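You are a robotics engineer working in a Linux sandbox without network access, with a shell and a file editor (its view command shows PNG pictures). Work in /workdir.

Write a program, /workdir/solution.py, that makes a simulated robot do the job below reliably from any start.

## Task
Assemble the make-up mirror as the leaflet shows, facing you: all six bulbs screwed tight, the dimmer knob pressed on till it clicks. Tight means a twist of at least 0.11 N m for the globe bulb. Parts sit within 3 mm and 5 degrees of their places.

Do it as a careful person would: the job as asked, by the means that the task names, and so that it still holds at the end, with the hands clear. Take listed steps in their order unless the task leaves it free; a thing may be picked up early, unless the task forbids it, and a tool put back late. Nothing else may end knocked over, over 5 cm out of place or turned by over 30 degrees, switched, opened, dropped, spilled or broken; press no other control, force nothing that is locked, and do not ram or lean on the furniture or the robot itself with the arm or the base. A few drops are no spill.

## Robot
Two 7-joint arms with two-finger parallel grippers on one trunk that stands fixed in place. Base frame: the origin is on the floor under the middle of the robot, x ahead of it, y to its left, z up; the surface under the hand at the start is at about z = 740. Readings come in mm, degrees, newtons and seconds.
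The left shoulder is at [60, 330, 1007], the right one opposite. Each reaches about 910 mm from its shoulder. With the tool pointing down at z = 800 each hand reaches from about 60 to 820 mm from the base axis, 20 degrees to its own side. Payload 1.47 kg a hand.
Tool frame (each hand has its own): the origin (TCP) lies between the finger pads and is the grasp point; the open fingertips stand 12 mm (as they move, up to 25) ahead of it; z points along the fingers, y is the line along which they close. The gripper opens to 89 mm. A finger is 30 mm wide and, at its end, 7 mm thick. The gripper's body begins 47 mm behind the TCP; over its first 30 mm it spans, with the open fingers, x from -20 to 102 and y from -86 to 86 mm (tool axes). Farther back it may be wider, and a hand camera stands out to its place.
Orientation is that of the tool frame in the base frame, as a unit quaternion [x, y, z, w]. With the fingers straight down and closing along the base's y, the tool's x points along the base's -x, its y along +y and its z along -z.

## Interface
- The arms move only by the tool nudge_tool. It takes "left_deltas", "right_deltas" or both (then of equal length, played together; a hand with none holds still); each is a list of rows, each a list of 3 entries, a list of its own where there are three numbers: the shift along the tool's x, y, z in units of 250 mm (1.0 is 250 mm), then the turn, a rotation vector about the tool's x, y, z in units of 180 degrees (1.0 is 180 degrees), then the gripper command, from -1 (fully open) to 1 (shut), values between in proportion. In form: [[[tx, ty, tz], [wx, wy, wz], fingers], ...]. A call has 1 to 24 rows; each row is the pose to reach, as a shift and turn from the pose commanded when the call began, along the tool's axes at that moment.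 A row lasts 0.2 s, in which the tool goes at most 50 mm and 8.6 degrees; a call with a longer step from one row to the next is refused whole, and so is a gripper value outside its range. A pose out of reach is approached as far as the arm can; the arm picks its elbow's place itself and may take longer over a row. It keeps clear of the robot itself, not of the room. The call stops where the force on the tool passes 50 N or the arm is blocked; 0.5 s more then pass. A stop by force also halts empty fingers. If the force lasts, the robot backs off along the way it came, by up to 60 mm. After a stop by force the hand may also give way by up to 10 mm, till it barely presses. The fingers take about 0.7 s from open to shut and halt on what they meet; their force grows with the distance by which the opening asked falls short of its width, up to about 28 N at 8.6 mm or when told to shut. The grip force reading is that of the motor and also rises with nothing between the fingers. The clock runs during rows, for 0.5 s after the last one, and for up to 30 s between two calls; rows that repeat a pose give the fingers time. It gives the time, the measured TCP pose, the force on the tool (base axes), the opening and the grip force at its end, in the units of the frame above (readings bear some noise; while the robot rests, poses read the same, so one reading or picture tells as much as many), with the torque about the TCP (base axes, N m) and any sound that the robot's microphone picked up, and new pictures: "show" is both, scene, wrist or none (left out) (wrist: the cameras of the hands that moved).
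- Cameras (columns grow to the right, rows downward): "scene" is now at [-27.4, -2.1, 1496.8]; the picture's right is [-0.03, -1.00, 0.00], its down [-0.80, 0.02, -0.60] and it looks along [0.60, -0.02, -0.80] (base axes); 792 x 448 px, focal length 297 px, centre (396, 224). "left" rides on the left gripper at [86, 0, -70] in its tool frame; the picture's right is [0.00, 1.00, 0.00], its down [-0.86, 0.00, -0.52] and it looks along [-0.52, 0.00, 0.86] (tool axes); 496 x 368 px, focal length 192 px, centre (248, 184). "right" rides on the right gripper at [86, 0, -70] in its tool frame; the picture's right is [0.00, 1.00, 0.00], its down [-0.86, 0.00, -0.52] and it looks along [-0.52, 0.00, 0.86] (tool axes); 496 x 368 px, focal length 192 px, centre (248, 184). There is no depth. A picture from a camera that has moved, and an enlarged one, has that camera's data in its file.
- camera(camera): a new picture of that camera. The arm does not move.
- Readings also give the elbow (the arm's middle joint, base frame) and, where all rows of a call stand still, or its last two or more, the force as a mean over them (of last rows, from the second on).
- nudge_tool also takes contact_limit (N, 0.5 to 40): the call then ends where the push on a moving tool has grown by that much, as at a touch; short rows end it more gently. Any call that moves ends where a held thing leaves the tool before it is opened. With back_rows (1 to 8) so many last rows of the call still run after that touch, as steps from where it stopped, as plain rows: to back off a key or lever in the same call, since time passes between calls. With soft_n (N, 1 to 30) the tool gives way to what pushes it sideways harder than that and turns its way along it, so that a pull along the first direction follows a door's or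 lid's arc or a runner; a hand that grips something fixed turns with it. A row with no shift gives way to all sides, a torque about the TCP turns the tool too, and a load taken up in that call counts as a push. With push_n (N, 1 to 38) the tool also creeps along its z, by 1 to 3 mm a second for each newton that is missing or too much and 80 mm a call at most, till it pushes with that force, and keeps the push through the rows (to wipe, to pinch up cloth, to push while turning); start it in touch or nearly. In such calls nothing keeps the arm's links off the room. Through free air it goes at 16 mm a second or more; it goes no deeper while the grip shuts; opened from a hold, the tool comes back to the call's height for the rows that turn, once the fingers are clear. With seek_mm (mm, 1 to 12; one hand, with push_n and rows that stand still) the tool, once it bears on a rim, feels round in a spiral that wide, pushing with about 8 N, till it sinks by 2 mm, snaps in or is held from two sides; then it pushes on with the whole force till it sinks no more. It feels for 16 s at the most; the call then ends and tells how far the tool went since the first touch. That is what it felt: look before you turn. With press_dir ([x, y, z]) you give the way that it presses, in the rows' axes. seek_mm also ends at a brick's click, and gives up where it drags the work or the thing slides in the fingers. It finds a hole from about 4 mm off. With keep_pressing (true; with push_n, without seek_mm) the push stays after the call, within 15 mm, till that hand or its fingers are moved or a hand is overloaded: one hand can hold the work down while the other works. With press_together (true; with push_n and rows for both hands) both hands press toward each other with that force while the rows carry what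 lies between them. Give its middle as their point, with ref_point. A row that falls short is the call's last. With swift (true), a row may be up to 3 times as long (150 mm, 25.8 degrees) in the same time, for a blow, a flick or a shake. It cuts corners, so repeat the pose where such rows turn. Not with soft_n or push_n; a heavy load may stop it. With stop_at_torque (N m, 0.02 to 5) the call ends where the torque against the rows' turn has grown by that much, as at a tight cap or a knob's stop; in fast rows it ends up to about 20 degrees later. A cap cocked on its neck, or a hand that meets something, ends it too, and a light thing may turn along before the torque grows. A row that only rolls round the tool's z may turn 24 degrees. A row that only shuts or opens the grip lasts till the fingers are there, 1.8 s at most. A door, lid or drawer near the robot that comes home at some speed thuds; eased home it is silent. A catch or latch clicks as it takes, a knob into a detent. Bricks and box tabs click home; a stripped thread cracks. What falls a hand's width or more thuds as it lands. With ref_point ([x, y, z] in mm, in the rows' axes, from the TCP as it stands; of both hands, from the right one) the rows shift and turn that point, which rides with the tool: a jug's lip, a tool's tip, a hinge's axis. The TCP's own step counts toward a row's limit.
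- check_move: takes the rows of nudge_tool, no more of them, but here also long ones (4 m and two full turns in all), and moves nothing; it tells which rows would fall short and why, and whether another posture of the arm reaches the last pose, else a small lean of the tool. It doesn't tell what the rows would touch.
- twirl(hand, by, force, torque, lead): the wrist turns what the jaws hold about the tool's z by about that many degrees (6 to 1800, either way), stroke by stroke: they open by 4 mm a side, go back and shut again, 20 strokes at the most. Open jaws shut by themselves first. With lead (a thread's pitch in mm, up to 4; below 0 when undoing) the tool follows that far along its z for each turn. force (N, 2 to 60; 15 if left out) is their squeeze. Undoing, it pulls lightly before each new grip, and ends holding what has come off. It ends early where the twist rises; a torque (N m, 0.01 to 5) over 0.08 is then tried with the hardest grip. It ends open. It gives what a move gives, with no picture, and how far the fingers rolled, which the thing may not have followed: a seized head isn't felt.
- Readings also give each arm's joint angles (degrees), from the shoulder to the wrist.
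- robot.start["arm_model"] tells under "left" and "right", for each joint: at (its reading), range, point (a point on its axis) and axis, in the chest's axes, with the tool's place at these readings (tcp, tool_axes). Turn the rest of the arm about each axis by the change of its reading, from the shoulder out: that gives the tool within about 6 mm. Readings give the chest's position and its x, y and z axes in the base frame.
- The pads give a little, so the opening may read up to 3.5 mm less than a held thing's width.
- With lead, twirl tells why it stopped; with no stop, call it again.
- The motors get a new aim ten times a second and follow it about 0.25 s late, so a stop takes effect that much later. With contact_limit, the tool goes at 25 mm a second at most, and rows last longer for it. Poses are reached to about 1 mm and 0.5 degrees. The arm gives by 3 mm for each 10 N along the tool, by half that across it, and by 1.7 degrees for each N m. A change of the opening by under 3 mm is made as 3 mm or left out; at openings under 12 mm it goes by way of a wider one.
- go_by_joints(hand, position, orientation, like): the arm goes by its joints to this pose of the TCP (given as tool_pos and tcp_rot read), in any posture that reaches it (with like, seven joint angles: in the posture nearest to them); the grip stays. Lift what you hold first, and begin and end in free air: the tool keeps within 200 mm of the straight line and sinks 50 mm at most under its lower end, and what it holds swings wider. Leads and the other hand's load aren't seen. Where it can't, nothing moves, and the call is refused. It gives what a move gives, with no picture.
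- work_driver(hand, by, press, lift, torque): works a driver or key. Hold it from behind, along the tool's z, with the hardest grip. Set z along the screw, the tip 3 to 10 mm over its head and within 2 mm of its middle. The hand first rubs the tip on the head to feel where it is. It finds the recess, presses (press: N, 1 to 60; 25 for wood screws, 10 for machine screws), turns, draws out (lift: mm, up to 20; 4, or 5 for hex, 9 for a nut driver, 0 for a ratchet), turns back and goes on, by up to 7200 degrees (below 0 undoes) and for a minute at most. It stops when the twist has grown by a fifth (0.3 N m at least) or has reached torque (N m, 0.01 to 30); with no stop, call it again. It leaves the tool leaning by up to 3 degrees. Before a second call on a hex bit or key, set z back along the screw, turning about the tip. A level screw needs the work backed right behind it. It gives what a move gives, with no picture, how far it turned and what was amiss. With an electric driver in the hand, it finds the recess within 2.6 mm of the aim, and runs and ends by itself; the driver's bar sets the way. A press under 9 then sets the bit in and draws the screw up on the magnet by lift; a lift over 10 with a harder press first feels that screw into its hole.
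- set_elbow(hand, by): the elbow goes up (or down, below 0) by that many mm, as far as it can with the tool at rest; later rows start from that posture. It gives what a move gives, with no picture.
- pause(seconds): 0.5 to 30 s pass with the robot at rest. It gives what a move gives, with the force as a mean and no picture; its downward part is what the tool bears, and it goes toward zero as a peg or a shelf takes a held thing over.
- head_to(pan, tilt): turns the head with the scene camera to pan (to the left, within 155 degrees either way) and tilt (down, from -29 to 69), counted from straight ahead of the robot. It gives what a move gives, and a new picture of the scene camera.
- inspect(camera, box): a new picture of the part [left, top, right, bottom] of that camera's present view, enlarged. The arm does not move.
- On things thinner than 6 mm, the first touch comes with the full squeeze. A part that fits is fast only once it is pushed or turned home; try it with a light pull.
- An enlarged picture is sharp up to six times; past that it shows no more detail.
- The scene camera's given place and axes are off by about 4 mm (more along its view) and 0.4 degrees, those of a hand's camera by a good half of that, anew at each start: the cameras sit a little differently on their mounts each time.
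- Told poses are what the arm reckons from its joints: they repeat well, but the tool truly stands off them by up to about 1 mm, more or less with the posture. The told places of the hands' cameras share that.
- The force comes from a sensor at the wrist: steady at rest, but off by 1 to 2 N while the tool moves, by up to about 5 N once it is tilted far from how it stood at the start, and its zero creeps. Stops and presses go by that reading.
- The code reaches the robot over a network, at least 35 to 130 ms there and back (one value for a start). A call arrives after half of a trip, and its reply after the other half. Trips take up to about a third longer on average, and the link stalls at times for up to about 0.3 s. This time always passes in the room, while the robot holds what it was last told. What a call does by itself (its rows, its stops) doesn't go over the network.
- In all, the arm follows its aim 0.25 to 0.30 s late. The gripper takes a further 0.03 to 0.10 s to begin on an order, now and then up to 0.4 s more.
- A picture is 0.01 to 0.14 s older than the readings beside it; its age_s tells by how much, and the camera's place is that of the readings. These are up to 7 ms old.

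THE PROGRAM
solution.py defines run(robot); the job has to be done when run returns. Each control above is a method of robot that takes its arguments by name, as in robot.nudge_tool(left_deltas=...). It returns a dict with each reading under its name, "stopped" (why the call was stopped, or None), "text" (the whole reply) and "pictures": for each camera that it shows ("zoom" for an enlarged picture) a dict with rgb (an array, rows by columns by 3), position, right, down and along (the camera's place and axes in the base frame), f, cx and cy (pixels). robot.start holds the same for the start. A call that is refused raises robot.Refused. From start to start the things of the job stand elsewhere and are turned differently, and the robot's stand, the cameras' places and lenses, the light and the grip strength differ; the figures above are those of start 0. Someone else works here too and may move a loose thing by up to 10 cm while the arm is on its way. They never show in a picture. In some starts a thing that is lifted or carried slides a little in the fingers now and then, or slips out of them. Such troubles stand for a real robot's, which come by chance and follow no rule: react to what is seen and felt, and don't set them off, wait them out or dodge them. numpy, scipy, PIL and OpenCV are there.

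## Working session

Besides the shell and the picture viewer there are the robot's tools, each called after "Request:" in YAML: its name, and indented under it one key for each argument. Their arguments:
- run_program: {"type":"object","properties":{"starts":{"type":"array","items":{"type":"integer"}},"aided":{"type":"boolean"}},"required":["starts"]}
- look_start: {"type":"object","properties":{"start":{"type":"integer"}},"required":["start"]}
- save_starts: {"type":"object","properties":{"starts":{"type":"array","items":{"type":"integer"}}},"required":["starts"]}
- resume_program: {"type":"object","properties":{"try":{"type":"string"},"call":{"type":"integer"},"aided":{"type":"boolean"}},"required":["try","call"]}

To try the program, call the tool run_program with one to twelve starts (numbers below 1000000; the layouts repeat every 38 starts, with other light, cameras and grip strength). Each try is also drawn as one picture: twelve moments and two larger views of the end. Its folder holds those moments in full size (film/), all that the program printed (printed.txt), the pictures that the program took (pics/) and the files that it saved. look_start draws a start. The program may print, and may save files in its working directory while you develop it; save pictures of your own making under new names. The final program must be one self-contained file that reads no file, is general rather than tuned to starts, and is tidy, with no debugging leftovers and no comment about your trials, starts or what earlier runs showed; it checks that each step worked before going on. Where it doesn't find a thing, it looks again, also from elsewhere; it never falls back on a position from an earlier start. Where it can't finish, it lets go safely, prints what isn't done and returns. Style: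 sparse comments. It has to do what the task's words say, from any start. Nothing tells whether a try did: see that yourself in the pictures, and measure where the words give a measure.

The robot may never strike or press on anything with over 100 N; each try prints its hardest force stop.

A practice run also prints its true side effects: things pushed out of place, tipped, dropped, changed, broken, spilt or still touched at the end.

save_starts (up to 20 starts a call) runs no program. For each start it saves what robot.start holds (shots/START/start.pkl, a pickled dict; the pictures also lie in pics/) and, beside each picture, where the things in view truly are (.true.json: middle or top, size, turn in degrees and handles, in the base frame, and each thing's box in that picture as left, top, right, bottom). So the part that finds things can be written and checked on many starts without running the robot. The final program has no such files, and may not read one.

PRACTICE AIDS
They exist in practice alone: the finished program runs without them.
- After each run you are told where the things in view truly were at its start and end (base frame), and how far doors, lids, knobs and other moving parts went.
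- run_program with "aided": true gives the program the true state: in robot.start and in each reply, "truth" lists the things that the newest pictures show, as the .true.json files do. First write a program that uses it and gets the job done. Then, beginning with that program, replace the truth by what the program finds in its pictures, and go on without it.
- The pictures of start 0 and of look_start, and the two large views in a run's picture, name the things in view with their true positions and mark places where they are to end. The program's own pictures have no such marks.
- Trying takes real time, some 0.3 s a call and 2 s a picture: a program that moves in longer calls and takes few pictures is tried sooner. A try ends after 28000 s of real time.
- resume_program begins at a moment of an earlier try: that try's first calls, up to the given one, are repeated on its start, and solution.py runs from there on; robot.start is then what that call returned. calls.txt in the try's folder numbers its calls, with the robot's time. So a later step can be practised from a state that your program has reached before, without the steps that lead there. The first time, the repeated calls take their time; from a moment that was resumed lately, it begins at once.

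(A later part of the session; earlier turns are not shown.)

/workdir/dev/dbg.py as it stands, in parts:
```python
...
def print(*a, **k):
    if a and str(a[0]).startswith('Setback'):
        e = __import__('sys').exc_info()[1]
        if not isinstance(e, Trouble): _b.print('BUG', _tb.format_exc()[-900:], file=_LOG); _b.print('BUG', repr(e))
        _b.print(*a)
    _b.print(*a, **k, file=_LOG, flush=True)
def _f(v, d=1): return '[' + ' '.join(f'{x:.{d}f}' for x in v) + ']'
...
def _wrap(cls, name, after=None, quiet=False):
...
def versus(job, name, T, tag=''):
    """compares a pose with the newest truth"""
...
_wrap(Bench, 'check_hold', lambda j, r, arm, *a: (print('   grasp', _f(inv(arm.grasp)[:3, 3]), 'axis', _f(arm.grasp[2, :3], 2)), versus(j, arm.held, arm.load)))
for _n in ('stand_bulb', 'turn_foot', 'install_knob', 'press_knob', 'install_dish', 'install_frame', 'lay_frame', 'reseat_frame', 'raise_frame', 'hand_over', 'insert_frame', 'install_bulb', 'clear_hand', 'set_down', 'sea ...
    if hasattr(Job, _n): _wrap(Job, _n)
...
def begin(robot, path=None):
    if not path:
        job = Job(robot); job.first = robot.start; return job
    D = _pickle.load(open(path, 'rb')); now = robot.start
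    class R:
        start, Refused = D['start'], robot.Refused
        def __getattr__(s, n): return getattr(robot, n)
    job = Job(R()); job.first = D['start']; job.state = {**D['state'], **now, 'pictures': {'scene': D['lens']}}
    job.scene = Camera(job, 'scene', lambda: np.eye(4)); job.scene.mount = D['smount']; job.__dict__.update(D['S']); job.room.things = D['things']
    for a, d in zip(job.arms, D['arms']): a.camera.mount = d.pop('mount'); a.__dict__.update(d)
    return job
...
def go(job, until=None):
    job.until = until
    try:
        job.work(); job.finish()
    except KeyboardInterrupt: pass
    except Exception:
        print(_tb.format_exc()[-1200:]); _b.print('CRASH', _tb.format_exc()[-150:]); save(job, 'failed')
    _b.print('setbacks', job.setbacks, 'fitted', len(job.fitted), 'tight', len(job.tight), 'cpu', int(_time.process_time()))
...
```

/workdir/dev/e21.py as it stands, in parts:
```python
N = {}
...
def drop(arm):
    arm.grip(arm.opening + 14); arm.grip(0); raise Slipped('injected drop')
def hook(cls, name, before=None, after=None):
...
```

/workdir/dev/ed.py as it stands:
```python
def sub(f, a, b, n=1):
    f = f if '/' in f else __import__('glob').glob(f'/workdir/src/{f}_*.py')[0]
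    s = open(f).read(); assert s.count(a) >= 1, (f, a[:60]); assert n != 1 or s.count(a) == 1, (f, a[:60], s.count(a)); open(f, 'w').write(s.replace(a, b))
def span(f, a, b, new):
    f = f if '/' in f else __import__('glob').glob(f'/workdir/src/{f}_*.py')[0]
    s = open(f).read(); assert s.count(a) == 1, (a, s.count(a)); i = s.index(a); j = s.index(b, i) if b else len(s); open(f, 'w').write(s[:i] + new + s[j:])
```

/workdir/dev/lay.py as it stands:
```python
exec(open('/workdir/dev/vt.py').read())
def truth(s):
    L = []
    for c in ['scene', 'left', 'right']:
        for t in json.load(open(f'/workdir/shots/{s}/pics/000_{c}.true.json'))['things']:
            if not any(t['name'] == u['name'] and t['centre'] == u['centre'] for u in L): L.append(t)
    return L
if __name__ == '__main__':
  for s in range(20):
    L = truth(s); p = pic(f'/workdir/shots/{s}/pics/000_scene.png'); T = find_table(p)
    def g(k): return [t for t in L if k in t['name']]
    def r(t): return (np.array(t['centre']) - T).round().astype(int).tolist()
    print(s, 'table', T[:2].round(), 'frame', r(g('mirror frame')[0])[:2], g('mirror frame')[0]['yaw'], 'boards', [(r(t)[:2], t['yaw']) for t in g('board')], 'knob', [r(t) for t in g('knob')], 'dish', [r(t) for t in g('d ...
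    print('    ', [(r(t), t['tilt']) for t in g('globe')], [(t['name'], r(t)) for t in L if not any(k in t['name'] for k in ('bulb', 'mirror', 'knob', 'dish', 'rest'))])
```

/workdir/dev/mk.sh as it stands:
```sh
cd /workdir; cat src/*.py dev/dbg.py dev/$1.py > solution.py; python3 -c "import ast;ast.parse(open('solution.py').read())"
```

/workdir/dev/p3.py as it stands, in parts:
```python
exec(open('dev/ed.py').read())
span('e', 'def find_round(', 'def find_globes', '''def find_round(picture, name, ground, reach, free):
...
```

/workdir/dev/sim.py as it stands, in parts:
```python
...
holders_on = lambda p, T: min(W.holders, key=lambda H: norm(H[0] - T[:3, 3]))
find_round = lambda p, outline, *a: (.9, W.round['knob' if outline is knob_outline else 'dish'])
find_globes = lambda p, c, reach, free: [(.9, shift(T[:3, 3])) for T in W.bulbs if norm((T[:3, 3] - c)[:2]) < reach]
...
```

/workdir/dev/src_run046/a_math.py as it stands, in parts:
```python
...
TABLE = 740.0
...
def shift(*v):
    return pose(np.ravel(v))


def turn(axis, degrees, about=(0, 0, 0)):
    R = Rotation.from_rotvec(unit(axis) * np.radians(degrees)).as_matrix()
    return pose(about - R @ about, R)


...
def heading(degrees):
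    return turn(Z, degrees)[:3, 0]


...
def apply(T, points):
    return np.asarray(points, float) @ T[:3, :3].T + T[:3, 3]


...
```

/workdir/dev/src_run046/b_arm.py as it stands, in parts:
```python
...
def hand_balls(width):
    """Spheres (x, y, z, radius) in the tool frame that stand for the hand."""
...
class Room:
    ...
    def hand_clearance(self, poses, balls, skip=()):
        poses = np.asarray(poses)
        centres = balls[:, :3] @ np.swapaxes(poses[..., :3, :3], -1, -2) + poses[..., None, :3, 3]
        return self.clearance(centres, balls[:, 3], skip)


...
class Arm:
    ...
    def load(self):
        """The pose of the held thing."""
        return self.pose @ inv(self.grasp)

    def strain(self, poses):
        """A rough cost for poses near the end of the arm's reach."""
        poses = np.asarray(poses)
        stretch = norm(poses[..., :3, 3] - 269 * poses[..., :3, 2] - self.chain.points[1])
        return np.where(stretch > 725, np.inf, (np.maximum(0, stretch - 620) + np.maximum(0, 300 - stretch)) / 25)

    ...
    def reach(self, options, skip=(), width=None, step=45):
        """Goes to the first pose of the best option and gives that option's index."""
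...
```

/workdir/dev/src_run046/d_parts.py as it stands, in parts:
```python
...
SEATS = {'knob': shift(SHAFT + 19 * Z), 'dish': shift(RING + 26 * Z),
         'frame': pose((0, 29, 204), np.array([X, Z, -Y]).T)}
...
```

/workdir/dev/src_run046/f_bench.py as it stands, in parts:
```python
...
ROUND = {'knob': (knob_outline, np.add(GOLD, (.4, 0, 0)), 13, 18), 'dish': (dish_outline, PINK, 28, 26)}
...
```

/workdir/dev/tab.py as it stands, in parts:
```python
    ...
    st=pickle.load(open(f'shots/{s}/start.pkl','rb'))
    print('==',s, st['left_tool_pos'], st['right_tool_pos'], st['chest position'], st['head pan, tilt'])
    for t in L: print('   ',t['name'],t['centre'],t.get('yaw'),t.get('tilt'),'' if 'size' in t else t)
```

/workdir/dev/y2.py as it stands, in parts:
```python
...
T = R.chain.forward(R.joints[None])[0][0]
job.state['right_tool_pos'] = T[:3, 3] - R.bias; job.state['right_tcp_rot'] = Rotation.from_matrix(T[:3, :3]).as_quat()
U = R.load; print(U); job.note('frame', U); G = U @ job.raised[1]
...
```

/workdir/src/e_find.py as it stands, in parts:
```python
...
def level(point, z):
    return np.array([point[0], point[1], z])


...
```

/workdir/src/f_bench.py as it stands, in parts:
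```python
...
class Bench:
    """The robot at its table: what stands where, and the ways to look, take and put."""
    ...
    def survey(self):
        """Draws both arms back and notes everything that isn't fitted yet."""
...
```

```bash
cd /workdir && sed -n 90,140p dev/sim.py | cut -c1-260; cat dev/e21.py; grep -n "Setback\|saved" runs/046_start424/log.txt | head -20
```

```text
find_globes = lambda p, c, reach, free: [(.9, shift(T[:3, 3])) for T in W.bulbs if norm((T[:3, 3] - c)[:2]) < reach]
fit_globe = lambda p, c: (.9, near(W.bulbs, c)[:3, 3])
find_base = lambda p, c, floor: (True, near(W.bulbs, c))
fit_carried = fit_held = fit_limb = lambda p, T, *a: (.9, T)
fit_collar = lambda *a: (.9, 37)
fit_foot = lambda p, T: (.9, W.foot)
pointer_yaw = lambda p, T: pose(T[:3, 3], W.round['knob'][:3, :3]) if 'knob' in W.round else T
match = lambda p, o, poses, *a: (.9, poses[0] if o is mouth_outline else poses[len(poses) // 2])
fit = lambda P, o, T, *a, **k: (.9, T)
def wrap_(cls, name, after):
    f = getattr(cls, name)
    def g(s, *a, **k):
        before = a[0].held; r = f(s, *a, **k); after(s, before, *a); return r
    setattr(cls, name, g)
def taken(job, _, arm, name, *a):
    if name.startswith('bulb'): T = near(W.bulbs, arm.source[:3, 3]); W.bulbs = [B for B in W.bulbs if B is not T]
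    W.round.pop(name, None); W.log.append(f'{arm.side[0]}{name[0].upper()}' + (f'{a[1]:.0f}' if name == 'foot' else ''))
def put(job, name, arm, *a):
    T = job.places[name]
    if name.startswith('bulb'):
        lay = not job.holder_under(T[:3, 3]); W.bulbs.append(turn(Z, W.rng.normal(0, 30) * lay, T[:3, 3]) @ T); W.log.append('lay' if lay else '|')
    if name == 'foot': W.foot = T
wrap_(Bench, 'take', taken); wrap_(Bench, 'release', put)
def back(job, name, arm):
    if name.startswith('bulb'): W.bulbs.append(arm.source)
    elif name in ROUND: W.round[name] = arm.source
wrap_(Job, 'set_down', back)
_plan = Arm.plan
def plan(s, options, skip=(), width=None):
    try: return _plan(s, options, skip, width)
    except Cramped:
        O = sorted([o for o in options if np.isfinite(o[0])], key=lambda o: o[0]); st = dict(opts=len(O), ik=0, follow=0, margin=0, pace=0, arm=0, hand=0)
        for base, poses in O[:60:3]:
            rng = np.random.default_rng(0); q = s.chain.solve(poses[0], np.radians(rng.uniform([-110, -50, -150, 40, -170, -60, -170], [110, 90, 150, 150, 170, 150, 170], (48, 7)))); st['ik'] += len(q)
            if not len(q): continue
            P, miss = s.chain.follow(q, between(poses, 30, 8)); ok = miss < .5; st['follow'] += ok.sum(); ok &= s.chain.margin(P).min(1) > 3; st['margin'] += ok.sum()
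            ok &= np.degrees(np.abs(np.diff(P, axis=1)).max((1, 2), initial=0)) < 25; st['pace'] += ok.sum()
            if ok.any(): a, h = s.gaps(P[ok], skip, width); st['arm'] += (a.min(1) > 8).sum(); st['hand'] += ((a.min(1) > 8) & (h[:, 0] > 2)).sum()
        W.log.append('{' + ' '.join(f'{k}={v}' for k, v in st.items()) + '}')
        if os.environ.get('STOP'): globals().update(A=s, OPT=options, SKIP=skip, WIDTH=width); raise KeyboardInterrupt
        raise
Arm.plan = plan
def tighten(self, arm, k, first, span):
    self.regrip(arm, k, first); arm.roll(span); arm.grip(49); arm.roll(-span); arm.grip(0) if 0 else None; arm.roll(W.rng.uniform(30, span))
    self.tight.add(k); arm.move(arm.pose @ shift(0, 0, -65), step=25); W.log.append(f'k{k}:{span}'); self.robot.t += 50
Job.tighten = tighten
def _lean(job):
    W.leans = getattr(W, 'leans', 0) + 1; W.log.append('lean'); return 4 * (W.leans < 2)
Job.frame_lean = _lean
def one(seed):
    global W, print
N = {}
def nth(tag, n):
    N[tag] = N.get(tag, 0) + 1
    if N[tag] == n: print('@@ FAULT', tag); return True
def drop(arm):
    arm.grip(arm.opening + 14); arm.grip(0); raise Slipped('injected drop')
def hook(cls, name, before=None, after=None):
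    f = getattr(cls, name)
    def g(s, *a, **k):
        r = before(s, *a) if before else None
        if r is not None: return r
        r = f(s, *a, **k)
        if after: after(s, *a)
        return r
    setattr(cls, name, g)
def faults(*kinds):
    if 'knob' in kinds: hook(Arm, 'press', lambda arm, way, force, *a: True if arm.held == 'knob' and force > 10 else None)
    if 'side' in kinds: hook(Bench, 'lift', after=lambda j, arm: arm.held.startswith('bulb') and nth('side', 2) and drop(arm))
    if 'dropknob' in kinds: hook(Bench, 'lift', after=lambda j, arm: arm.held == 'knob' and nth('dropknob', 1) and drop(arm))
    if 'dropdish' in kinds: hook(Bench, 'lift', after=lambda j, arm: arm.held == 'dish' and nth('dropdish', 1) and drop(arm))
    if 'end' in kinds: hook(Job, 'fetch_bulb', after=lambda j, arm, name: nth('end', 2) and drop(arm))
    def moved(j, arm):
        if nth('lay', 1):
            arm.move(shift(0, 0, 1) @ arm.pose); j.fitted.discard('foot'); raise Trouble('injected: the foot is not where it was')
    if 'lay' in kinds: hook(Job, 'insert_frame', moved)
    def loose(j, arm, k, first, span):
        if k >= 4 and nth('socket', 2):
            M = j.see_socket(arm, k); arm.move(facing(M, 46, first) @ arm.grasp, step=15, settle=1); return 0
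    if 'socket' in kinds: hook(Job, 'start_thread', loose)
def run(robot):
    faults('dropknob', 'dropdish')
    go(begin(robot), lambda j: 'dish' in j.fitted)
61:== saved c50 at call 50
82:== saved c67 at call 67
133:Setback: a thing slipped out of the fingers.
150:== saved c115 at call 115
159:Setback: the knob is not where it was.
175:== saved c131 at call 131
183:Setback: the knob is not where it was.
199:== saved c144 at call 144
205:Setback: the knob is not where it was.
222:== saved c157 at call 157
230:Setback: the knob is not where it was.
246:== saved c171 at call 171
254:Setback: the knob is not where it was.
```

```bash
cd /workdir && pkill -f dev/sim.py; cat > /tmp/p.py <<'EOF'
exec(open('dev/ed.py').read())
sub('dev/sim.py', "find_round = lambda p, outline, *a: (.9, W.round['knob' if outline is knob_outline else 'dish'])", """find_round = lambda p, name, *a: (.9, W.round[name])
find_resting = lambda p, name, *a: (.9, W.round[name])
way_up = lambda p, name, T: T
Bench.decoy = lambda *a: False""")
sub('dev/dbg.py', "for _n in ('stand_bulb',", "_wrap(Job, 'see_round', lambda j, r, arm, name, *a: (print('   upright', r, 'axis', _f(j.places[name][:3, 2], 2)), versus(j, name, j.places[name])))\nfor _n in ('tip_round', 'stand_bulb',")
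sub('dev/dbg.py', "job.scene.mount = D['smount'];", "job.scene.mount = D['smount'];", 1)
EOF
python3 /tmp/p.py
cat > dev/e25.py <<'EOF'
def run(robot):
    job = begin(robot, '/workdir/runs/046_start424/state_c115.pkl'); job.calls = 115
    for a in job.arms: a.width = a.opening
    job.survey()
    go(job, lambda j: 'dish' in j.fitted)
EOF
cat > dev/e26.py <<'EOF'
s = open('/workdir/dev/e21.py').read(); exec(s[:s.index('def faults')])
def run(robot):
    rng = np.random.default_rng(int(abs(robot.start['left_tool_pos'][0] * 1000 + robot.start['right_tool_pos'][1] * 10)))
    def fumble(j, arm):
        name = arm.held
        if name not in ROUND or arm.load[2, 2] < .9 or N.get(name, 0) >= 2: return
        N[name] = N.get(name, 0) + 1
        where = rng.choice(['seat', 'frame', 'way', 'here'])
        seat = (j.places['foot'] @ SEATS[name])[:3, 3]
        p = {'seat': seat + (*rng.normal(0, 8, 2), 60), 'frame': apply(j.places['frame'], (rng.uniform(-40, 40), rng.uniform(20, 90), 85)),
             'way': level(seat * .5 + arm.load[:3, 3] * .5, TABLE + 125), 'here': arm.load[:3, 3] + 15 * Z}[where]
        lean = rng.choice([0, 25, 45, 45]); print('@@ FAULT', name, where, lean, _f(p)); _b.print('FAULT', name, where, lean)
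        poses = [shift(p) @ turn(heading(h), lean) @ turn(Z, y) @ arm.grasp for h in range(0, 360, 45) for y in range(0, 360, 60)]
        arm.reach([(arm.strain(P) + (0 if j.room.hand_clearance([P], hand_balls(89))[0] > 6 else np.inf), [P]) for P in poses]); drop(arm)
    hook(Bench, 'lift', after=fumble)
    go(begin(robot), lambda j: 'dish' in j.fitted)
EOF
sh dev/mk.sh e25; timeout 500 python3 dev/sim.py 1 2>&1 | cut -c1-300 | tail -3
```

```text
1 [ 275. -118.] foot [595. -98.] t=1005 cpu=50 rF34 rK lD rB| rB| rB| lB| lB| lB| rB k5:135 rB k3:300 rB k1:300 lB k4:135 lB k2:300 lB k0:300 lean lean OK
```

Request:
resume_program:
  try: "046_start424"
  call: 115
  aided: true

```text
start 424: the program ran to its end; ended at 272 s after 82 calls; force stops 0; side effects: none; picture: runs/048_start424/film.png
truly, at the start (base frame, mm): mirror foot middle [575.0, 88.0, 767.0], turned 145.0 degrees; mirror frame middle [339.0, 95.0, 789.0], turned -3.0 degrees; ring dish middle [382.0, 394.0, 761.0], turned 175.0 degrees; dimmer knob middle [439.0, -187.0, 757.0], turned 27.0 degrees; globe bulb middle [531.0, 313.0, 768.0], turned 58.0 degrees; globe bulb middle [414.0, 299.0, 764.0], turned -169.0 degrees; globe bulb middle [513.0, 360.0, 764.0], turned -76.0 degrees; globe bulb middle [510.0, -264.0, 764.0], turned -56.0 degrees; globe bulb middle [418.0, -221.0, 764.0], turned 60.0 degrees; globe bulb middle [524.0, -183.0, 764.0], turned -5.0 degrees; frame rest middle [338.0, 91.0, 756.0], turned -93.0 degrees; grey bulb board middle [455.0, 355.0, 750.0], turned -90.0 degrees; black bulb board middle [445.0, -188.0, 750.0], turned -93.0 degrees
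truly, at the end (base frame, mm): mirror foot middle [510.0, 66.0, 767.0], turned -91.0 degrees; mirror frame middle [339.0, 95.0, 789.0], turned -3.0 degrees; ring dish middle [492.0, 126.0, 773.0], turned 165.0 degrees; dimmer knob middle [487.0, 0.0, 770.0], turned -89.0 degrees; globe bulb middle [531.0, 313.0, 768.0], turned 58.0 degrees; globe bulb middle [414.0, 299.0, 764.0], turned -169.0 degrees; globe bulb middle [513.0, 360.0, 764.0], turned -76.0 degrees; globe bulb middle [513.0, -262.0, 764.0], turned -33.0 degrees; globe bulb middle [372.0, -155.0, 778.0], turned 131.0 degrees; globe bulb middle [525.0, -183.0, 764.0], turned -5.0 degrees; frame rest middle [338.0, 91.0, 756.0], turned -93.0 degrees; grey bulb board middle [455.0, 355.0, 750.0], turned -90.0 degrees; black bulb board middle [445.0, -188.0, 750.0], turned -94.0 degrees; bulb mirror leaflet middle [710.0, 449.0, 873.0], turned -88.0 degrees; pyjama shorts middle [606.0, -416.0, 774.0], its own corners (two of the hem, then the upper outer ends) [[616.0, -371.0, 741.0], [487.0, -380.0, 741.0], [488.0, -484.0, 745.0], [636.0, -510.0, 742.0]], the middle of its top edge [530.0, -437.0, 741.0], 18% lying open
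setbacks 1 fitted 3 tight 0 cpu 15
```

```bash
cd /workdir && cut -c1-190 runs/048_start424/log.txt | grep -v "^#.*go_b" | head -120
```

```text
>> survey
    frame at [338.4 96.0 789.0] err [-0.6 1.0 -0.0] yaw -3.0/-3.0 tilt 0.0/0 (#121)
    dish at [380.9 394.7 761.0] err [-1.1 0.7 0.0] yaw -0.0/175.0 tilt 0.0/0 (#121)
    knob at [493.7 14.4 769.0] err [-7.3 1.4 -4.0] yaw 0.0/-81.0 tilt 0.0/90 (#121)
    bulb 27 at [373.6 -153.3 778.3] err [1.6 1.7 0.3] yaw -26.6/131.0 tilt 0.0/0 (#121)
    bulb 28 at [508.8 -253.2 757.3] err [-4.2 8.8 -6.7] yaw -26.6/-33.0 tilt 0.0/69 (#121)
    bulb 29 at [538.7 309.0 757.3] err [7.7 -4.0 -10.7] yaw -26.6/58.0 tilt 0.0/90 (#121)
    bulb 30 at [522.7 -191.4 757.3] err [-2.3 -8.4 -6.7] yaw -26.6/-5.0 tilt 0.0/69 (#121)
    bulb 31 at [423.1 295.1 757.3] err [9.1 -3.9 -6.7] yaw -26.6/-169.0 tilt 0.0/69 (#121)
    bulb 32 at [510.8 372.8 757.3] err [-2.2 12.8 -6.7] yaw -26.6/-76.0 tilt 0.0/69 (#121)
== saved c121 at call 121
>> install_knob
>> see_round right knob
>> look_round right
#125 t=172.6 nudg2 R  p=[479.5 -21.2 923.2] F=[-0.2 0.0 0.6] T=[-0.04 0.00 0.01] op=88.8 q=[11 0 23 133 43 26 -70] 
    knob at [502.4 14.6 769.0] err [1.4 1.6 -4.0] yaw -0.0/-81.0 tilt 0.0/90 (#126)
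   upright False axis [0.99 0.17 0.00]
    knob at [500.1 14.0 772.4] err [-0.9 1.0 -0.6] yaw 9.6/-81.0 tilt 90.0/90 (#127)
>> tip_round right knob
>> take right knob
#131 t=179.7 nudg2 R  p=[521.1 16.5 855.4] F=[-0.4 0.1 0.2] T=[-0.01 -0.04 -0.03] op=36.4 q=[73 50 -57 82 43 83 2] 
#133 t=180.7 nudg1 R  p=[512.7 15.5 818.5] F=[-0.3 0.4 0.5] T=[-0.05 -0.04 -0.02] op=36.4 q=[74 51 -55 86 45 78 1] 
#134 t=182.9 nudg8 R contact_limit=5 p=[505.6 14.5 787.0] F=[-0.3 0.1 2.8] T=[-0.04 -0.09 -0.03] op=36.7 q=[74 53 -53 90 46 73 0] 
#135 t=184.2 nudg1 R  p=[506.8 11.6 787.6] F=[-0.1 -2.7 4.4] T=[-0.17 -0.10 -0.05] op=25.2 q=[74 53 -53 89 46 74 0] 
   grasp [5.7 -2.3 16.0] axis [0.98 -0.01 -0.20] tool [-0.21 -0.03 -0.98]
#136 t=185.8 nudg5 R  p=[505.4 13.4 840.6] F=[-0.3 0.3 0.1] T=[-0.05 -0.05 -0.02] op=25.2 q=[75 49 -56 88 43 79 2] 
>> check_hold right
   grasp [5.2 -0.7 16.1] axis [0.98 -0.05 -0.20]
    knob at [498.0 13.5 824.3] err [-2.0 0.5 -1.7] yaw 160.0/-81.0 tilt 90.5/90 (#137)
#142 t=194.2 nudg3 R  p=[359.2 -351.7 774.0] F=[0.1 1.0 -0.1] T=[-0.08 -0.08 0.02] op=25.2 q=[69 20 -37 151 -54 56 163] 
#143 t=196.0 nudg6 R contact_limit=2.5 p=[359.1 -350.2 766.2] F=[0.2 1.1 0.7] T=[-0.10 -0.07 0.01] op=25.2 q=[69 22 -36 150 -54 55 164] stopped in row 6 (right hand): the force on the tool c
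#144 t=197.1 nudg1 R  p=[359.0 -350.2 766.2] F=[0.2 1.2 0.1] T=[-0.09 -0.07 0.01] op=37.5 q=[69 22 -36 150 -54 55 164] 
#145 t=198.3 nudg3 R  p=[348.5 -294.8 798.7] F=[0.1 0.9 -0.2] T=[-0.10 -0.09 0.03] op=37.5 q=[74 16 -32 147 -46 66 160] 
>> see_round right knob
>> look_round right
#146 t=200.8 nudg8 R  p=[385.6 -336.2 908.2] F=[-0.3 0.5 0.3] T=[-0.05 -0.05 0.00] op=88.8 q=[58 -7 -44 133 -24 79 152] 
    knob at [359.7 -360.3 749.0] err [-1.3 0.7 -0.0] yaw 0.0/135.0 tilt 0.0/0 (#147)
   upright True axis [-0.00 0.00 1.00]
    knob at [359.8 -360.3 748.9] err [-1.2 0.7 -0.1] yaw 135.5/135.0 tilt 0.2/0 (#148)
>> take right knob
#151 t=208.4 nudg2 R  p=[359.5 -361.6 839.1] F=[-0.1 0.0 0.5] T=[-0.01 -0.02 0.00] op=36.7 q=[-7 -21 1 161 1 40 139] 
#153 t=209.4 nudg1 R  p=[359.9 -360.2 802.1] F=[0.0 0.2 0.3] T=[-0.02 0.00 0.01] op=36.7 q=[-7 -13 2 163 0 31 140] 
#154 t=211.7 nudg8 R contact_limit=5 p=[360.0 -361.0 768.9] F=[-0.1 0.0 0.2] T=[0.00 -0.03 0.00] op=36.7 q=[-8 -6 2 163 0 22 140] 
#155 t=213.2 nudg1 R  p=[360.1 -361.2 768.9] F=[-0.1 0.2 0.0] T=[-0.03 -0.02 0.00] op=25.5 q=[-8 -6 2 163 1 22 139] 
   grasp [-0.1 0.1 12.1] axis [-0.02 0.00 -1.00] tool [0.00 0.00 -1.00]
#156 t=214.8 nudg5 R  p=[359.6 -361.5 823.9] F=[0.1 0.0 0.1] T=[0.00 0.01 0.00] op=25.5 q=[-8 -18 2 162 1 36 139] 
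>> check_hold right
   grasp [-0.4 -0.0 12.3] axis [-0.01 0.00 -1.00]
    knob at [360.0 -360.4 803.1] err [-0.0 0.6 -0.9] yaw 135.6/135.0 tilt 0.3/0 (#157)
#164 t=224.2 nudg4 R  p=[488.8 -0.0 818.5] F=[-0.1 0.3 0.0] T=[-0.05 -0.01 0.00] op=25.5 q=[-10 38 54 108 -37 53 74] 
>> check_hold right
   grasp [-0.9 -0.0 12.5] axis [-0.00 0.01 -1.00]
    knob at [487.7 1.2 797.5] err [-0.3 1.2 -0.5] yaw -90.9/-91.0 tilt 0.6/1 (#165)
#166 t=225.6 nudg3 R  p=[487.1 -0.0 808.2] F=[-0.2 0.4 0.0] T=[-0.05 -0.03 0.01] op=25.5 q=[-8 38 52 109 -38 52 75] 
>> check_hold right
   grasp [-1.0 0.2 12.6] axis [-0.00 0.00 -1.00]
    knob at [486.1 0.9 787.1] err [-0.9 0.9 -0.9] yaw -90.8/-91.0 tilt 0.3/0 (#167)
#168 t=228.4 nudg13 R contact_limit=2.5 p=[487.8 -0.1 796.9] F=[-0.1 0.2 0.1] T=[-0.02 0.00 0.00] op=25.2 q=[-8 40 52 109 -40 52 76] stopped in row 10 (right hand): the force on the tool cha
#169 t=230.7 nudg8 R push_n=12 p=[487.7 -0.6 790.5] F=[-0.6 0.4 11.0] T=[-0.05 -0.04 0.00] op=25.2 q=[-8 40 51 110 -41 50 76] 
#170 t=232.9 nudg8 R push_n=17 p=[487.5 -0.4 788.2] F=[-2.5 -0.7 17.5] T=[-0.04 0.01 -0.03] op=25.5 q=[-8 40 51 110 -41 50 76] heard: snap
#172 t=234.6 nudg1 R  p=[487.4 -0.4 788.1] F=[0.0 0.0 0.3] T=[0.01 -0.01 0.00] op=36.4 q=[-8 40 51 110 -41 50 76] 
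#173 t=235.8 nudg3 R  p=[485.9 -2.3 843.6] F=[0.5 -0.1 0.3] T=[0.00 0.06 0.01] op=36.4 q=[-11 34 55 109 -34 56 73] 
== saved c173 at call 173
    knob at [487.0 0.5 769.8] err [-0.0 0.5 -0.2] yaw -90.8/-89.0 tilt 0.0/0 (#171)
>> install_dish
>> see_round left dish
>> look_round left
#177 t=245.2 nudg13 L  p=[374.1 431.4 917.3] F=[-0.4 -0.1 -0.4] T=[-0.02 -0.03 0.03] op=88.8 q=[29 -32 -61 144 3 61 -106] 
    dish at [380.2 394.4 761.0] err [-1.8 0.4 0.0] yaw 0.0/175.0 tilt 0.0/0 (#179)
    bulb 31 at [413.1 298.9 764.4] err [-0.9 -0.1 0.4] yaw 66.3/-169.0 tilt 70.2/69 (#179)
    bulb 32 at [510.8 372.8 757.3] err [-2.2 12.8 -6.7] yaw -26.6/-76.0 tilt 0.0/69 (#179)
   upright True axis [0.01 -0.00 1.00]
    dish at [380.0 394.7 762.7] err [-2.0 0.7 1.7] yaw 0.0/175.0 tilt 0.4/0 (#180)
>> take left dish
#181 t=252.8 nudg5 L  p=[380.7 393.0 850.8] F=[-0.4 0.1 0.0] T=[-0.02 -0.05 -0.01] op=66.9 q=[23 -20 -35 154 -17 44 -77] 
#183 t=253.8 nudg1 L  p=[381.2 393.2 810.5] F=[-0.5 -0.4 -0.2] T=[0.04 -0.08 -0.01] op=66.9 q=[25 -12 -38 157 -13 34 -80] 
#184 t=256.1 nudg8 L contact_limit=5 p=[379.9 393.9 778.1] F=[-0.6 0.1 0.1] T=[-0.01 -0.08 0.00] op=66.9 q=[27 -4 -40 158 -8 25 -84] 
#185 t=257.6 nudg1 L  p=[380.3 393.9 778.4] F=[-1.3 0.2 2.9] T=[-0.03 -0.02 -0.01] op=55.7 q=[27 -4 -40 158 -8 25 -84] 
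   grasp [0.1 -0.3 5.4] axis [-0.00 -0.01 -1.00] tool [-0.00 0.01 -1.00]
#186 t=259.3 nudg5 L  p=[380.2 394.1 833.1] F=[-0.6 0.2 -0.4] T=[-0.04 -0.09 -0.02] op=55.7 q=[23 -17 -36 156 -17 39 -77] 
>> check_hold left
   grasp [-0.1 0.8 6.2] axis [-0.00 -0.00 -1.00]
    dish at [379.2 395.2 815.4] err [-1.8 1.2 -0.6] yaw -0.0/176.0 tilt 0.3/0 (#187)
#191 t=265.6 nudg4 L  p=[491.7 125.5 818.5] F=[-0.6 0.0 -0.4] T=[0.00 -0.09 0.00] op=55.7 q=[35 14 -10 126 3 40 -66] 
>> check_hold left
   grasp [-0.1 1.0 6.0] axis [-0.01 -0.00 -1.00]
    dish at [490.4 126.7 801.0] err [-1.6 1.7 0.0] yaw -10.3/165.0 tilt 0.0/0 (#192)
#193 t=267.0 nudg3 L  p=[491.4 126.6 799.3] F=[-0.7 -0.2 -0.8] T=[0.03 -0.11 0.00] op=55.7 q=[35 17 -9 127 4 37 -66] 
#194 t=269.3 nudg10 L contact_limit=2.5 p=[492.1 126.4 790.3] F=[-0.5 -0.2 -0.2] T=[0.04 -0.07 0.00] op=55.7 q=[34 18 -9 127 4 36 -67] stopped in row 9 (left hand): the force on the tool cha
#195 t=270.4 nudg1 L  p=[492.1 126.4 790.3] F=[-0.4 0.0 -0.1] T=[0.01 -0.06 -0.01] op=67.5 q=[34 18 -9 127 4 36 -67] 
#196 t=271.6 nudg3 L  p=[491.8 125.8 854.7] F=[-0.5 0.0 -0.6] T=[0.01 -0.07 0.00] op=67.2 q=[34 10 -9 124 2 46 -65] 
== saved c197 at call 197
    knob at [486.0 1.5 769.6] err [-1.0 1.5 -0.4] yaw -90.5/-89.0 tilt 0.0/0 (#197)
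```

```bash
cd /workdir && sh dev/mk.sh e26
```

```text
(no output)
```

Request:
run_program:
  starts: [494,495,497,499,500,502,505,508]
  aided: true

```text
start 494: the program ran to its end; ended at 314 s after 251 calls; force stops 0; side effects: none; picture: runs/049_start494/film.png
truly, at the start (base frame, mm): mirror foot middle [672.0, 16.0, 767.0], turned -113.0 degrees; mirror frame middle [435.0, 36.0, 789.0], turned -2.0 degrees; ring dish middle [582.0, 330.0, 761.0], turned -88.0 degrees; dimmer knob middle [565.0, -215.0, 757.0], turned -179.0 degrees; globe bulb middle [352.0, 247.0, 756.0], turned 23.0 degrees; globe bulb middle [514.0, 334.0, 764.0], turned -65.0 degrees; globe bulb middle [576.0, 245.0, 766.0], turned 118.0 degrees; globe bulb middle [625.0, -181.0, 764.0], turned 157.0 degrees; globe bulb middle [554.0, -101.0, 756.0], turned 68.0 degrees; globe bulb middle [386.0, -377.0, 756.0], turned 124.0 degrees; grey bulb board middle [554.0, 299.0, 750.0], turned -88.0 degrees; frame rest middle [434.0, 32.0, 756.0], turned -92.0 degrees
truly, at the end (base frame, mm): mirror foot middle [605.0, 28.0, 767.0], turned -90.0 degrees; mirror frame middle [435.0, 36.0, 789.0], turned -2.0 degrees; ring dish middle [587.0, 88.0, 773.0], turned -84.0 degrees; dimmer knob middle [583.0, -38.0, 770.0], turned -90.0 degrees; globe bulb middle [352.0, 247.0, 756.0], turned 23.0 degrees; globe bulb middle [514.0, 334.0, 764.0], turned -65.0 degrees; globe bulb middle [576.0, 245.0, 766.0], turned 118.0 degrees; globe bulb middle [626.0, -181.0, 764.0], turned 157.0 degrees; globe bulb middle [481.0, -203.0, 778.0], turned -32.0 degrees; globe bulb middle [386.0, -377.0, 756.0], turned 124.0 degrees; frame rest middle [434.0, 32.0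, 756.0], turned -92.0 degrees; grey bulb board middle [554.0, 299.0, 750.0], turned -88.0 degrees; black bulb board middle [556.0, -235.0, 750.0], turned -90.0 degrees; bulb mirror leaflet middle [815.0, 420.0, 873.0], turned -92.0 degrees
FAULT knob here 45
Setback: injected drop.
FAULT knob frame 45
Setback: injected drop.
FAULT dish seat 45
Setback: injected drop.
FAULT dish frame 0
Setback: injected drop.
setbacks 4 fitted 3 tight 0 cpu 58

start 495: the program ran to its end; ended at 382 s after 299 calls; force stops 0; side effects: none; picture: runs/049_start495/film.png
truly, at the start (base frame, mm): mirror foot middle [663.0, -140.0, 767.0], turned -100.0 degrees; mirror frame middle [418.0, -119.0, 789.0], turned 6.0 degrees; ring dish middle [587.0, 183.0, 761.0], turned -92.0 degrees; dimmer knob middle [463.0, -446.0, 757.0], turned -100.0 degrees; globe bulb middle [481.0, 162.0, 764.0], turned 23.0 degrees; globe bulb middle [596.0, 86.0, 769.0], turned 93.0 degrees; globe bulb middle [665.0, 191.0, 764.0], turned -71.0 degrees; globe bulb middle [413.0, -366.0, 761.0], turned 119.0 degrees; globe bulb middle [492.0, -366.0, 767.0], turned 146.0 degrees; globe bulb middle [622.0, -347.0, 764.0], turned 70.0 degrees; grey bulb board middle [556.0, 155.0, 750.0], turned -92.0 degrees; frame rest middle [418.0, -123.0, 756.0], turned -84.0 degrees; black bulb board middle [531.0, -401.0, 750.0], turned -95.0 degrees
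truly, at the end (base frame, mm): mirror foot middle [588.0, -76.0, 767.0], turned -89.0 degrees; mirror frame middle [418.0, -119.0, 789.0], turned 6.0 degrees; ring dish middle [570.0, -16.0, 773.0], turned 30.0 degrees; dimmer knob middle [567.0, -142.0, 770.0], turned -91.0 degrees; globe bulb middle [481.0, 163.0, 764.0], turned 23.0 degrees; globe bulb middle [602.0, 92.0, 765.0], turned 137.0 degrees; globe bulb middle [665.0, 191.0, 764.0], turned -71.0 degrees; globe bulb middle [413.0, -366.0, 761.0], turned 119.0 degrees; globe bulb middle [492.0, -366.0, 767.0], turned 146.0 degrees; globe bulb middle [622.0, -347.0, 764.0], turned 69.0 degrees; grey bulb board middle [555.0, 156.0, 750.0], turned -93.0 degrees; frame rest middle [418.0, -123.0, 756.0], turned -84.0 degrees; bulb mirror leaflet middle [876.0, 172.0, 873.0], turned -97.0 degrees; black bulb board middle [531.0, -401.0, 750.0], turned -95.0 degrees
Setback: the foot is not where it was.
FAULT knob seat 0
Setback: injected drop.
FAULT knob seat 25
Setback: injected drop.
FAULT dish way 45
Setback: injected drop.
FAULT dish frame 0
Setback: injected drop.
setbacks 5 fitted 3 tight 0 cpu 62

start 497: the program ran to its end; ended at 964 s after 742 calls; force stops 0; side effects: none; picture: runs/049_start497/film.png
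truly, at the start (base frame, mm): mirror foot middle [629.0, -211.0, 767.0], turned -16.0 degrees; mirror frame middle [385.0, -102.0, 789.0], turned -2.0 degrees; ring dish middle [535.0, 185.0, 761.0], turned -90.0 degrees; dimmer knob middle [574.0, -406.0, 757.0], turned 44.0 degrees; globe bulb middle [430.0, 125.0, 778.0], turned -90.0 degrees; globe bulb middle [446.0, 207.0, 764.0], turned 32.0 degrees; globe bulb middle [499.0, 30.0, 756.0], turned -8.0 degrees; globe bulb middle [420.0, -338.0, 764.0], turned -51.0 degrees; globe bulb middle [542.0, -319.0, 768.0], turned 87.0 degrees; globe bulb middle [337.0, -334.0, 756.0], turned 49.0 degrees; grey bulb board middle [505.0, 155.0, 750.0], turned -90.0 degrees; black bulb board middle [506.0, -386.0, 750.0], turned -84.0 degrees; frame rest middle [385.0, -106.0, 756.0], turned -92.0 degrees; bulb mirror leaflet middle [828.0, 185.0, 873.0], turned -75.0 degrees
truly, at the end (base frame, mm): mirror foot middle [557.0, -149.0, 767.0], turned -90.0 degrees; mirror frame middle [385.0, -102.0, 789.0], turned -2.0 degrees; ring dish middle [535.0, 185.0, 761.0], turned -90.0 degrees; dimmer knob middle [338.0, -683.0, 753.0], turned 146.0 degrees; globe bulb middle [430.0, 125.0, 778.0], turned -90.0 degrees; globe bulb middle [446.0, 207.0, 764.0], turned 32.0 degrees; globe bulb middle [499.0, 30.0, 756.0], turned -8.0 degrees; globe bulb middle [420.0, -338.0, 764.0], turned -51.0 degrees; globe bulb middle [346.0, -524.0, 756.0], turned -18.0 degrees; globe bulb middle [337.0, -334.0, 756.0], turned 49.0 degrees; black bulb board middle [506.0, -386.0, 750.0], turned -84.0 degrees
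FAULT knob seat 25
Setback: injected drop.
FAULT knob here 45
Setback: injected drop.
Setback: stopped (right hand): the held thing left the tool; the commanded pose is now the measured one.
Setback: no knob is to be seen.
Setback: the knob is not where it was.
Setback: no knob is to be seen.
Setback: no knob is to be seen.
Setback: the knob is hemmed in.
Setback: no knob is to be seen.
Setback: no knob is to be seen.
setbacks 10 fitted 1 tight 0 cpu 206

start 499: the program ran to its end; ended at 382 s after 287 calls; force stops 0; side effects: none; picture: runs/049_start499/film.png
truly, at the start (base frame, mm): mirror foot middle [654.0, 23.0, 767.0], turned -7.0 degrees; mirror frame middle [406.0, 29.0, 789.0], turned 8.0 degrees; ring dish middle [535.0, 335.0, 761.0], turned -90.0 degrees; dimmer knob middle [527.0, -222.0, 757.0], turned -96.0 degrees; globe bulb middle [403.0, 335.0, 764.0], turned -156.0 degrees; globe bulb middle [311.0, 297.0, 756.0], turned 18.0 degrees; globe bulb middle [547.0, 244.0, 765.0], turned -11.0 degrees; globe bulb middle [427.0, -308.0, 764.0], turned -114.0 degrees; globe bulb middle [576.0, -306.0, 764.0], turned -170.0 degrees; globe bulb middle [587.0, -162.0, 764.0], turned 74.0 degrees; black bulb board middle [505.0, -235.0, 750.0], turned -90.0 degrees; frame rest middle [406.0, 25.0, 756.0], turned -82.0 degrees; grey bulb board middle [505.0, 305.0, 750.0], turned -90.0 degrees
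truly, at the end (base frame, mm): mirror foot middle [580.0, 53.0, 767.0], turned -90.0 degrees; mirror frame middle [406.0, 29.0, 789.0], turned 8.0 degrees; ring dish middle [535.0, 335.0, 761.0], turned -90.0 degrees; dimmer knob middle [467.0, -122.0, 760.0], turned -41.0 degrees; globe bulb middle [403.0, 335.0, 764.0], turned -156.0 degrees; globe bulb middle [311.0, 297.0, 756.0], turned 18.0 degrees; globe bulb middle [547.0, 244.0, 765.0], turned -11.0 degrees; globe bulb middle [427.0, -308.0, 764.0], turned -114.0 degrees; globe bulb middle [576.0, -306.0, 764.0], turned -170.0 degrees; globe bulb middle [587.0, -162.0, 764.0], turned 74.0 degrees; grey bulb board middle [505.0, 305.0, 750.0], turned -90.0 degrees; black bulb board middle [505.0, -235.0, 750.0], turned -90.0 degrees
FAULT knob way 25
Setback: injected drop.
Setback: the knob is not where it was.
Setback: no knob is to be seen.
Setback: the knob is not where it was.
Setback: no knob is to be seen.
Setback: the knob is hemmed in.
setbacks 6 fitted 1 tight 0 cpu 86

start 500: the program ran to its end; ended at 206 s after 179 calls; force stops 0; side effects: none; picture: runs/049_start500/film.png
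truly, at the start (base frame, mm): mirror foot middle [575.0, 88.0, 767.0], turned 145.0 degrees; mirror frame middle [339.0, 95.0, 789.0], turned -3.0 degrees; ring dish middle [382.0, 394.0, 761.0], turned 175.0 degrees; dimmer knob middle [439.0, -187.0, 757.0], turned 27.0 degrees; globe bulb middle [531.0, 313.0, 768.0], turned 58.0 degrees; globe bulb middle [414.0, 299.0, 764.0], turned -169.0 degrees; globe bulb middle [513.0, 360.0, 764.0], turned -76.0 degrees; globe bulb middle [510.0, -264.0, 764.0], turned -56.0 degrees; globe bulb middle [418.0, -221.0, 764.0], turned 60.0 degrees; globe bulb middle [524.0, -183.0, 764.0], turned -5.0 degrees; black bulb board middle [445.0, -188.0, 750.0], turned -93.0 degrees; frame rest middle [338.0, 91.0, 756.0], turned -93.0 degrees; grey bulb board middle [455.0, 355.0, 750.0], turned -90.0 degrees
truly, at the end (base frame, mm): mirror foot middle [505.0, 67.0, 767.0], turned -91.0 degrees; mirror frame middle [339.0, 95.0, 789.0], turned -3.0 degrees; ring dish middle [382.0, 394.0, 761.0], turned 175.0 degrees; dimmer knob middle [434.0, -12.0, 759.0], turned 110.0 degrees; globe bulb middle [531.0, 313.0, 768.0], turned 58.0 degrees; globe bulb middle [414.0, 299.0, 764.0], turned -169.0 degrees; globe bulb middle [513.0, 360.0, 764.0], turned -76.0 degrees; globe bulb middle [513.0, -262.0, 764.0], turned -32.0 degrees; globe bulb middle [373.0, -153.0, 778.0], turned 130.0 degrees; globe bulb middle [524.0, -183.0, 764.0], turned -5.0 degrees; grey bulb board middle [455.0, 355.0, 750.0], turned -90.0 degrees; black bulb board middle [445.0, -189.0, 750.0], turned -93.0 degrees; pyjama shorts middle [606.0, -416.0, 774.0], its own corners (two of the hem, then the upper outer ends) [[616.0, -371.0, 741.0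], [487.0, -380.0, 741.0], [488.0, -484.0, 745.0], [636.0, -510.0, 742.0]], the middle of its top edge [530.0, -437.0, 741.0], 18% lying open; frame rest middle [338.0, 91.0, 756.0], turned -93.0 degrees
FAULT knob way 25
Setback: injected drop.
Setback: the knob is hemmed in.
Setback: the knob is hemmed in.
Setback: the knob is hemmed in.
Setback: the knob is hemmed in.
Setback: the knob is hemmed in.
setbacks 6 fitted 1 tight 0 cpu 36

start 502: the program ran to its end; ended at 289 s after 226 calls; force stops 0; side effects: none; picture: runs/049_start502/film.png
truly, at the start (base frame, mm): mirror foot middle [610.0, 44.0, 767.0], turned -113.0 degrees; mirror frame middle [354.0, 75.0, 789.0], turned 1.0 degrees; ring dish middle [457.0, 414.0, 761.0], turned -154.0 degrees; dimmer knob middle [570.0, -258.0, 757.0], turned -102.0 degrees; globe bulb middle [411.0, 341.0, 778.0], turned -97.0 degrees; globe bulb middle [631.0, 281.0, 756.0], turned -137.0 degrees; globe bulb middle [525.0, 284.0, 764.0], turned -14.0 degrees; globe bulb middle [423.0, -177.0, 767.0], turned -71.0 degrees; globe bulb middle [507.0, -210.0, 764.0], turned -108.0 degrees; globe bulb middle [464.0, -305.0, 756.0], turned -102.0 degrees; grey bulb board middle [490.0, 361.0, 750.0], turned -97.0 degrees; black bulb board middle [505.0, -193.0, 750.0], turned -97.0 degrees; frame rest middle [354.0, 71.0, 756.0], turned -89.0 degrees; bulb mirror leaflet middle [849.0, 369.0, 873.0], turned -91.0 degrees
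truly, at the end (base frame, mm): mirror foot middle [525.0, 66.0, 767.0], turned -90.0 degrees; mirror frame middle [354.0, 75.0, 789.0], turned 1.0 degrees; ring dish middle [507.0, 125.0, 773.0], turned -134.0 degrees; dimmer knob middle [503.0, 0.0, 770.0], turned -90.0 degrees; globe bulb middle [411.0, 341.0, 778.0], turned -97.0 degrees; globe bulb middle [631.0, 281.0, 756.0], turned -137.0 degrees; globe bulb middle [525.0, 284.0, 764.0], turned -14.0 degrees; globe bulb middle [422.0, -177.0, 767.0], turned -71.0 degrees; globe bulb middle [507.0, -210.0, 764.0], turned -109.0 degrees; globe bulb middle [464.0, -305.0, 756.0], turned -102.0 degrees; frame rest middle [354.0, 71.0, 756.0], turned -89.0 degrees; grey bulb board middle [490.0, 361.0, 750.0], turned -97.0 degrees; black bulb board middle [505.0, -193.0, 750.0], turned -97.0 degrees; bulb mirror leaflet middle [849.0, 369.0, 873.0], turned -91.0 degrees
FAULT knob here 25
Setback: injected drop.
FAULT knob here 45
Setback: injected drop.
FAULT dish way 45
Setback: injected drop.
FAULT dish here 45
Setback: injected drop.
setbacks 4 fitted 3 tight 0 cpu 53

start 505: the program ran to its end; ended at 250 s after 205 calls; force stops 0; side effects: none; picture: runs/049_start505/film.png
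truly, at the start (base frame, mm): mirror foot middle [778.0, -124.0, 767.0], turned 3.0 degrees; mirror frame middle [553.0, -131.0, 789.0], turned 1.0 degrees; ring dish middle [673.0, 203.0, 761.0], turned -161.0 degrees; dimmer knob middle [663.0, -442.0, 757.0], turned 86.0 degrees; globe bulb middle [604.0, 89.0, 765.0], turned 50.0 degrees; globe bulb middle [686.0, 92.0, 767.0], turned -42.0 degrees; globe bulb middle [586.0, 181.0, 764.0], turned 45.0 degrees; globe bulb middle [751.0, -458.0, 764.0], turned 33.0 degrees; globe bulb middle [610.0, -422.0, 764.0], turned 22.0 degrees; globe bulb middle [667.0, -250.0, 756.0], turned -46.0 degrees; grey bulb board middle [629.0, 149.0, 750.0], turned -86.0 degrees; frame rest middle [553.0, -135.0, 756.0], turned -89.0 degrees; black bulb board middle [650.0, -398.0, 750.0], turned -91.0 degrees
truly, at the end (base frame, mm): mirror foot middle [724.0, -75.0, 767.0], turned -90.0 degrees; mirror frame middle [553.0, -131.0, 789.0], turned 1.0 degrees; ring dish middle [673.0, 203.0, 761.0], turned -161.0 degrees; dimmer knob middle [505.0, -86.0, 801.0], turned 58.0 degrees; globe bulb middle [604.0, 89.0, 765.0], turned 50.0 degrees; globe bulb middle [686.0, 92.0, 767.0], turned -42.0 degrees; globe bulb middle [586.0, 181.0, 764.0], turned 45.0 degrees; globe bulb middle [751.0, -458.0, 764.0], turned 33.0 degrees; globe bulb middle [610.0, -422.0, 764.0], turned 22.0 degrees; globe bulb middle [667.0, -250.0, 756.0], turned -46.0 degrees
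FAULT knob frame 0
Setback: injected drop.
FAULT knob here 25
Setback: injected drop.
Setback: the left arm finds no way there.
Setback: the left arm finds no way there.
Setback: the left arm finds no way there.
Setback: the left arm finds no way there.
setbacks 6 fitted 1 tight 0 cpu 48

start 508: the program ran to its end; ended at 450 s after 355 calls; force stops 0; side effects: none; picture: runs/049_start508/film.png
truly, at the start (base frame, mm): mirror foot middle [692.0, -83.0, 767.0], turned -169.0 degrees; mirror frame middle [437.0, -79.0, 789.0], turned 1.0 degrees; ring dish middle [637.0, 256.0, 761.0], turned 91.0 degrees; dimmer knob middle [588.0, -393.0, 757.0], turned -60.0 degrees; globe bulb middle [383.0, 87.0, 756.0], turned 81.0 degrees; globe bulb middle [489.0, 253.0, 764.0], turned 58.0 degrees; globe bulb middle [661.0, 155.0, 764.0], turned -72.0 degrees; globe bulb middle [453.0, -303.0, 769.0], turned -78.0 degrees; globe bulb middle [430.0, -429.0, 766.0], turned -42.0 degrees; globe bulb middle [636.0, -295.0, 767.0], turned -27.0 degrees; frame rest middle [437.0, -83.0, 756.0], turned -89.0 degrees; grey bulb board middle [555.0, 205.0, 750.0], turned -90.0 degrees; black bulb board middle [555.0, -335.0, 750.0], turned -90.0 degrees
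truly, at the end (base frame, mm): mirror foot middle [608.0, -49.0, 767.0], turned -90.0 degrees; mirror frame middle [437.0, -79.0, 789.0], turned 1.0 degrees; ring dish middle [590.0, 11.0, 773.0], turned 68.0 degrees; dimmer knob middle [586.0, -115.0, 770.0], turned -90.0 degrees; globe bulb middle [383.0, 87.0, 756.0], turned 81.0 degrees; globe bulb middle [489.0, 253.0, 764.0], turned 58.0 degrees; globe bulb middle [661.0, 155.0, 764.0], turned -72.0 degrees; globe bulb middle [453.0, -303.0, 769.0], turned -78.0 degrees; globe bulb middle [430.0, -429.0, 766.0], turned -42.0 degrees; globe bulb middle [636.0, -295.0, 767.0], turned -27.0 degrees; frame rest middle [437.0, -83.0, 756.0], turned -89.0 degrees; grey bulb board middle [555.0, 205.0, 750.0], turned -90.0 degrees; black bulb board middle [555.0, -335.0, 750.0], turned -90.0 degrees; bulb mirror leaflet middle [864.0, 265.0, 873.0], turned -85.0 degrees
FAULT knob seat 45
Setback: injected drop.
FAULT knob frame 45
Setback: injected drop.
FAULT dish here 45
Setback: injected drop.
FAULT dish frame 45
Setback: injected drop.
setbacks 4 fitted 3 tight 0 cpu 86
```

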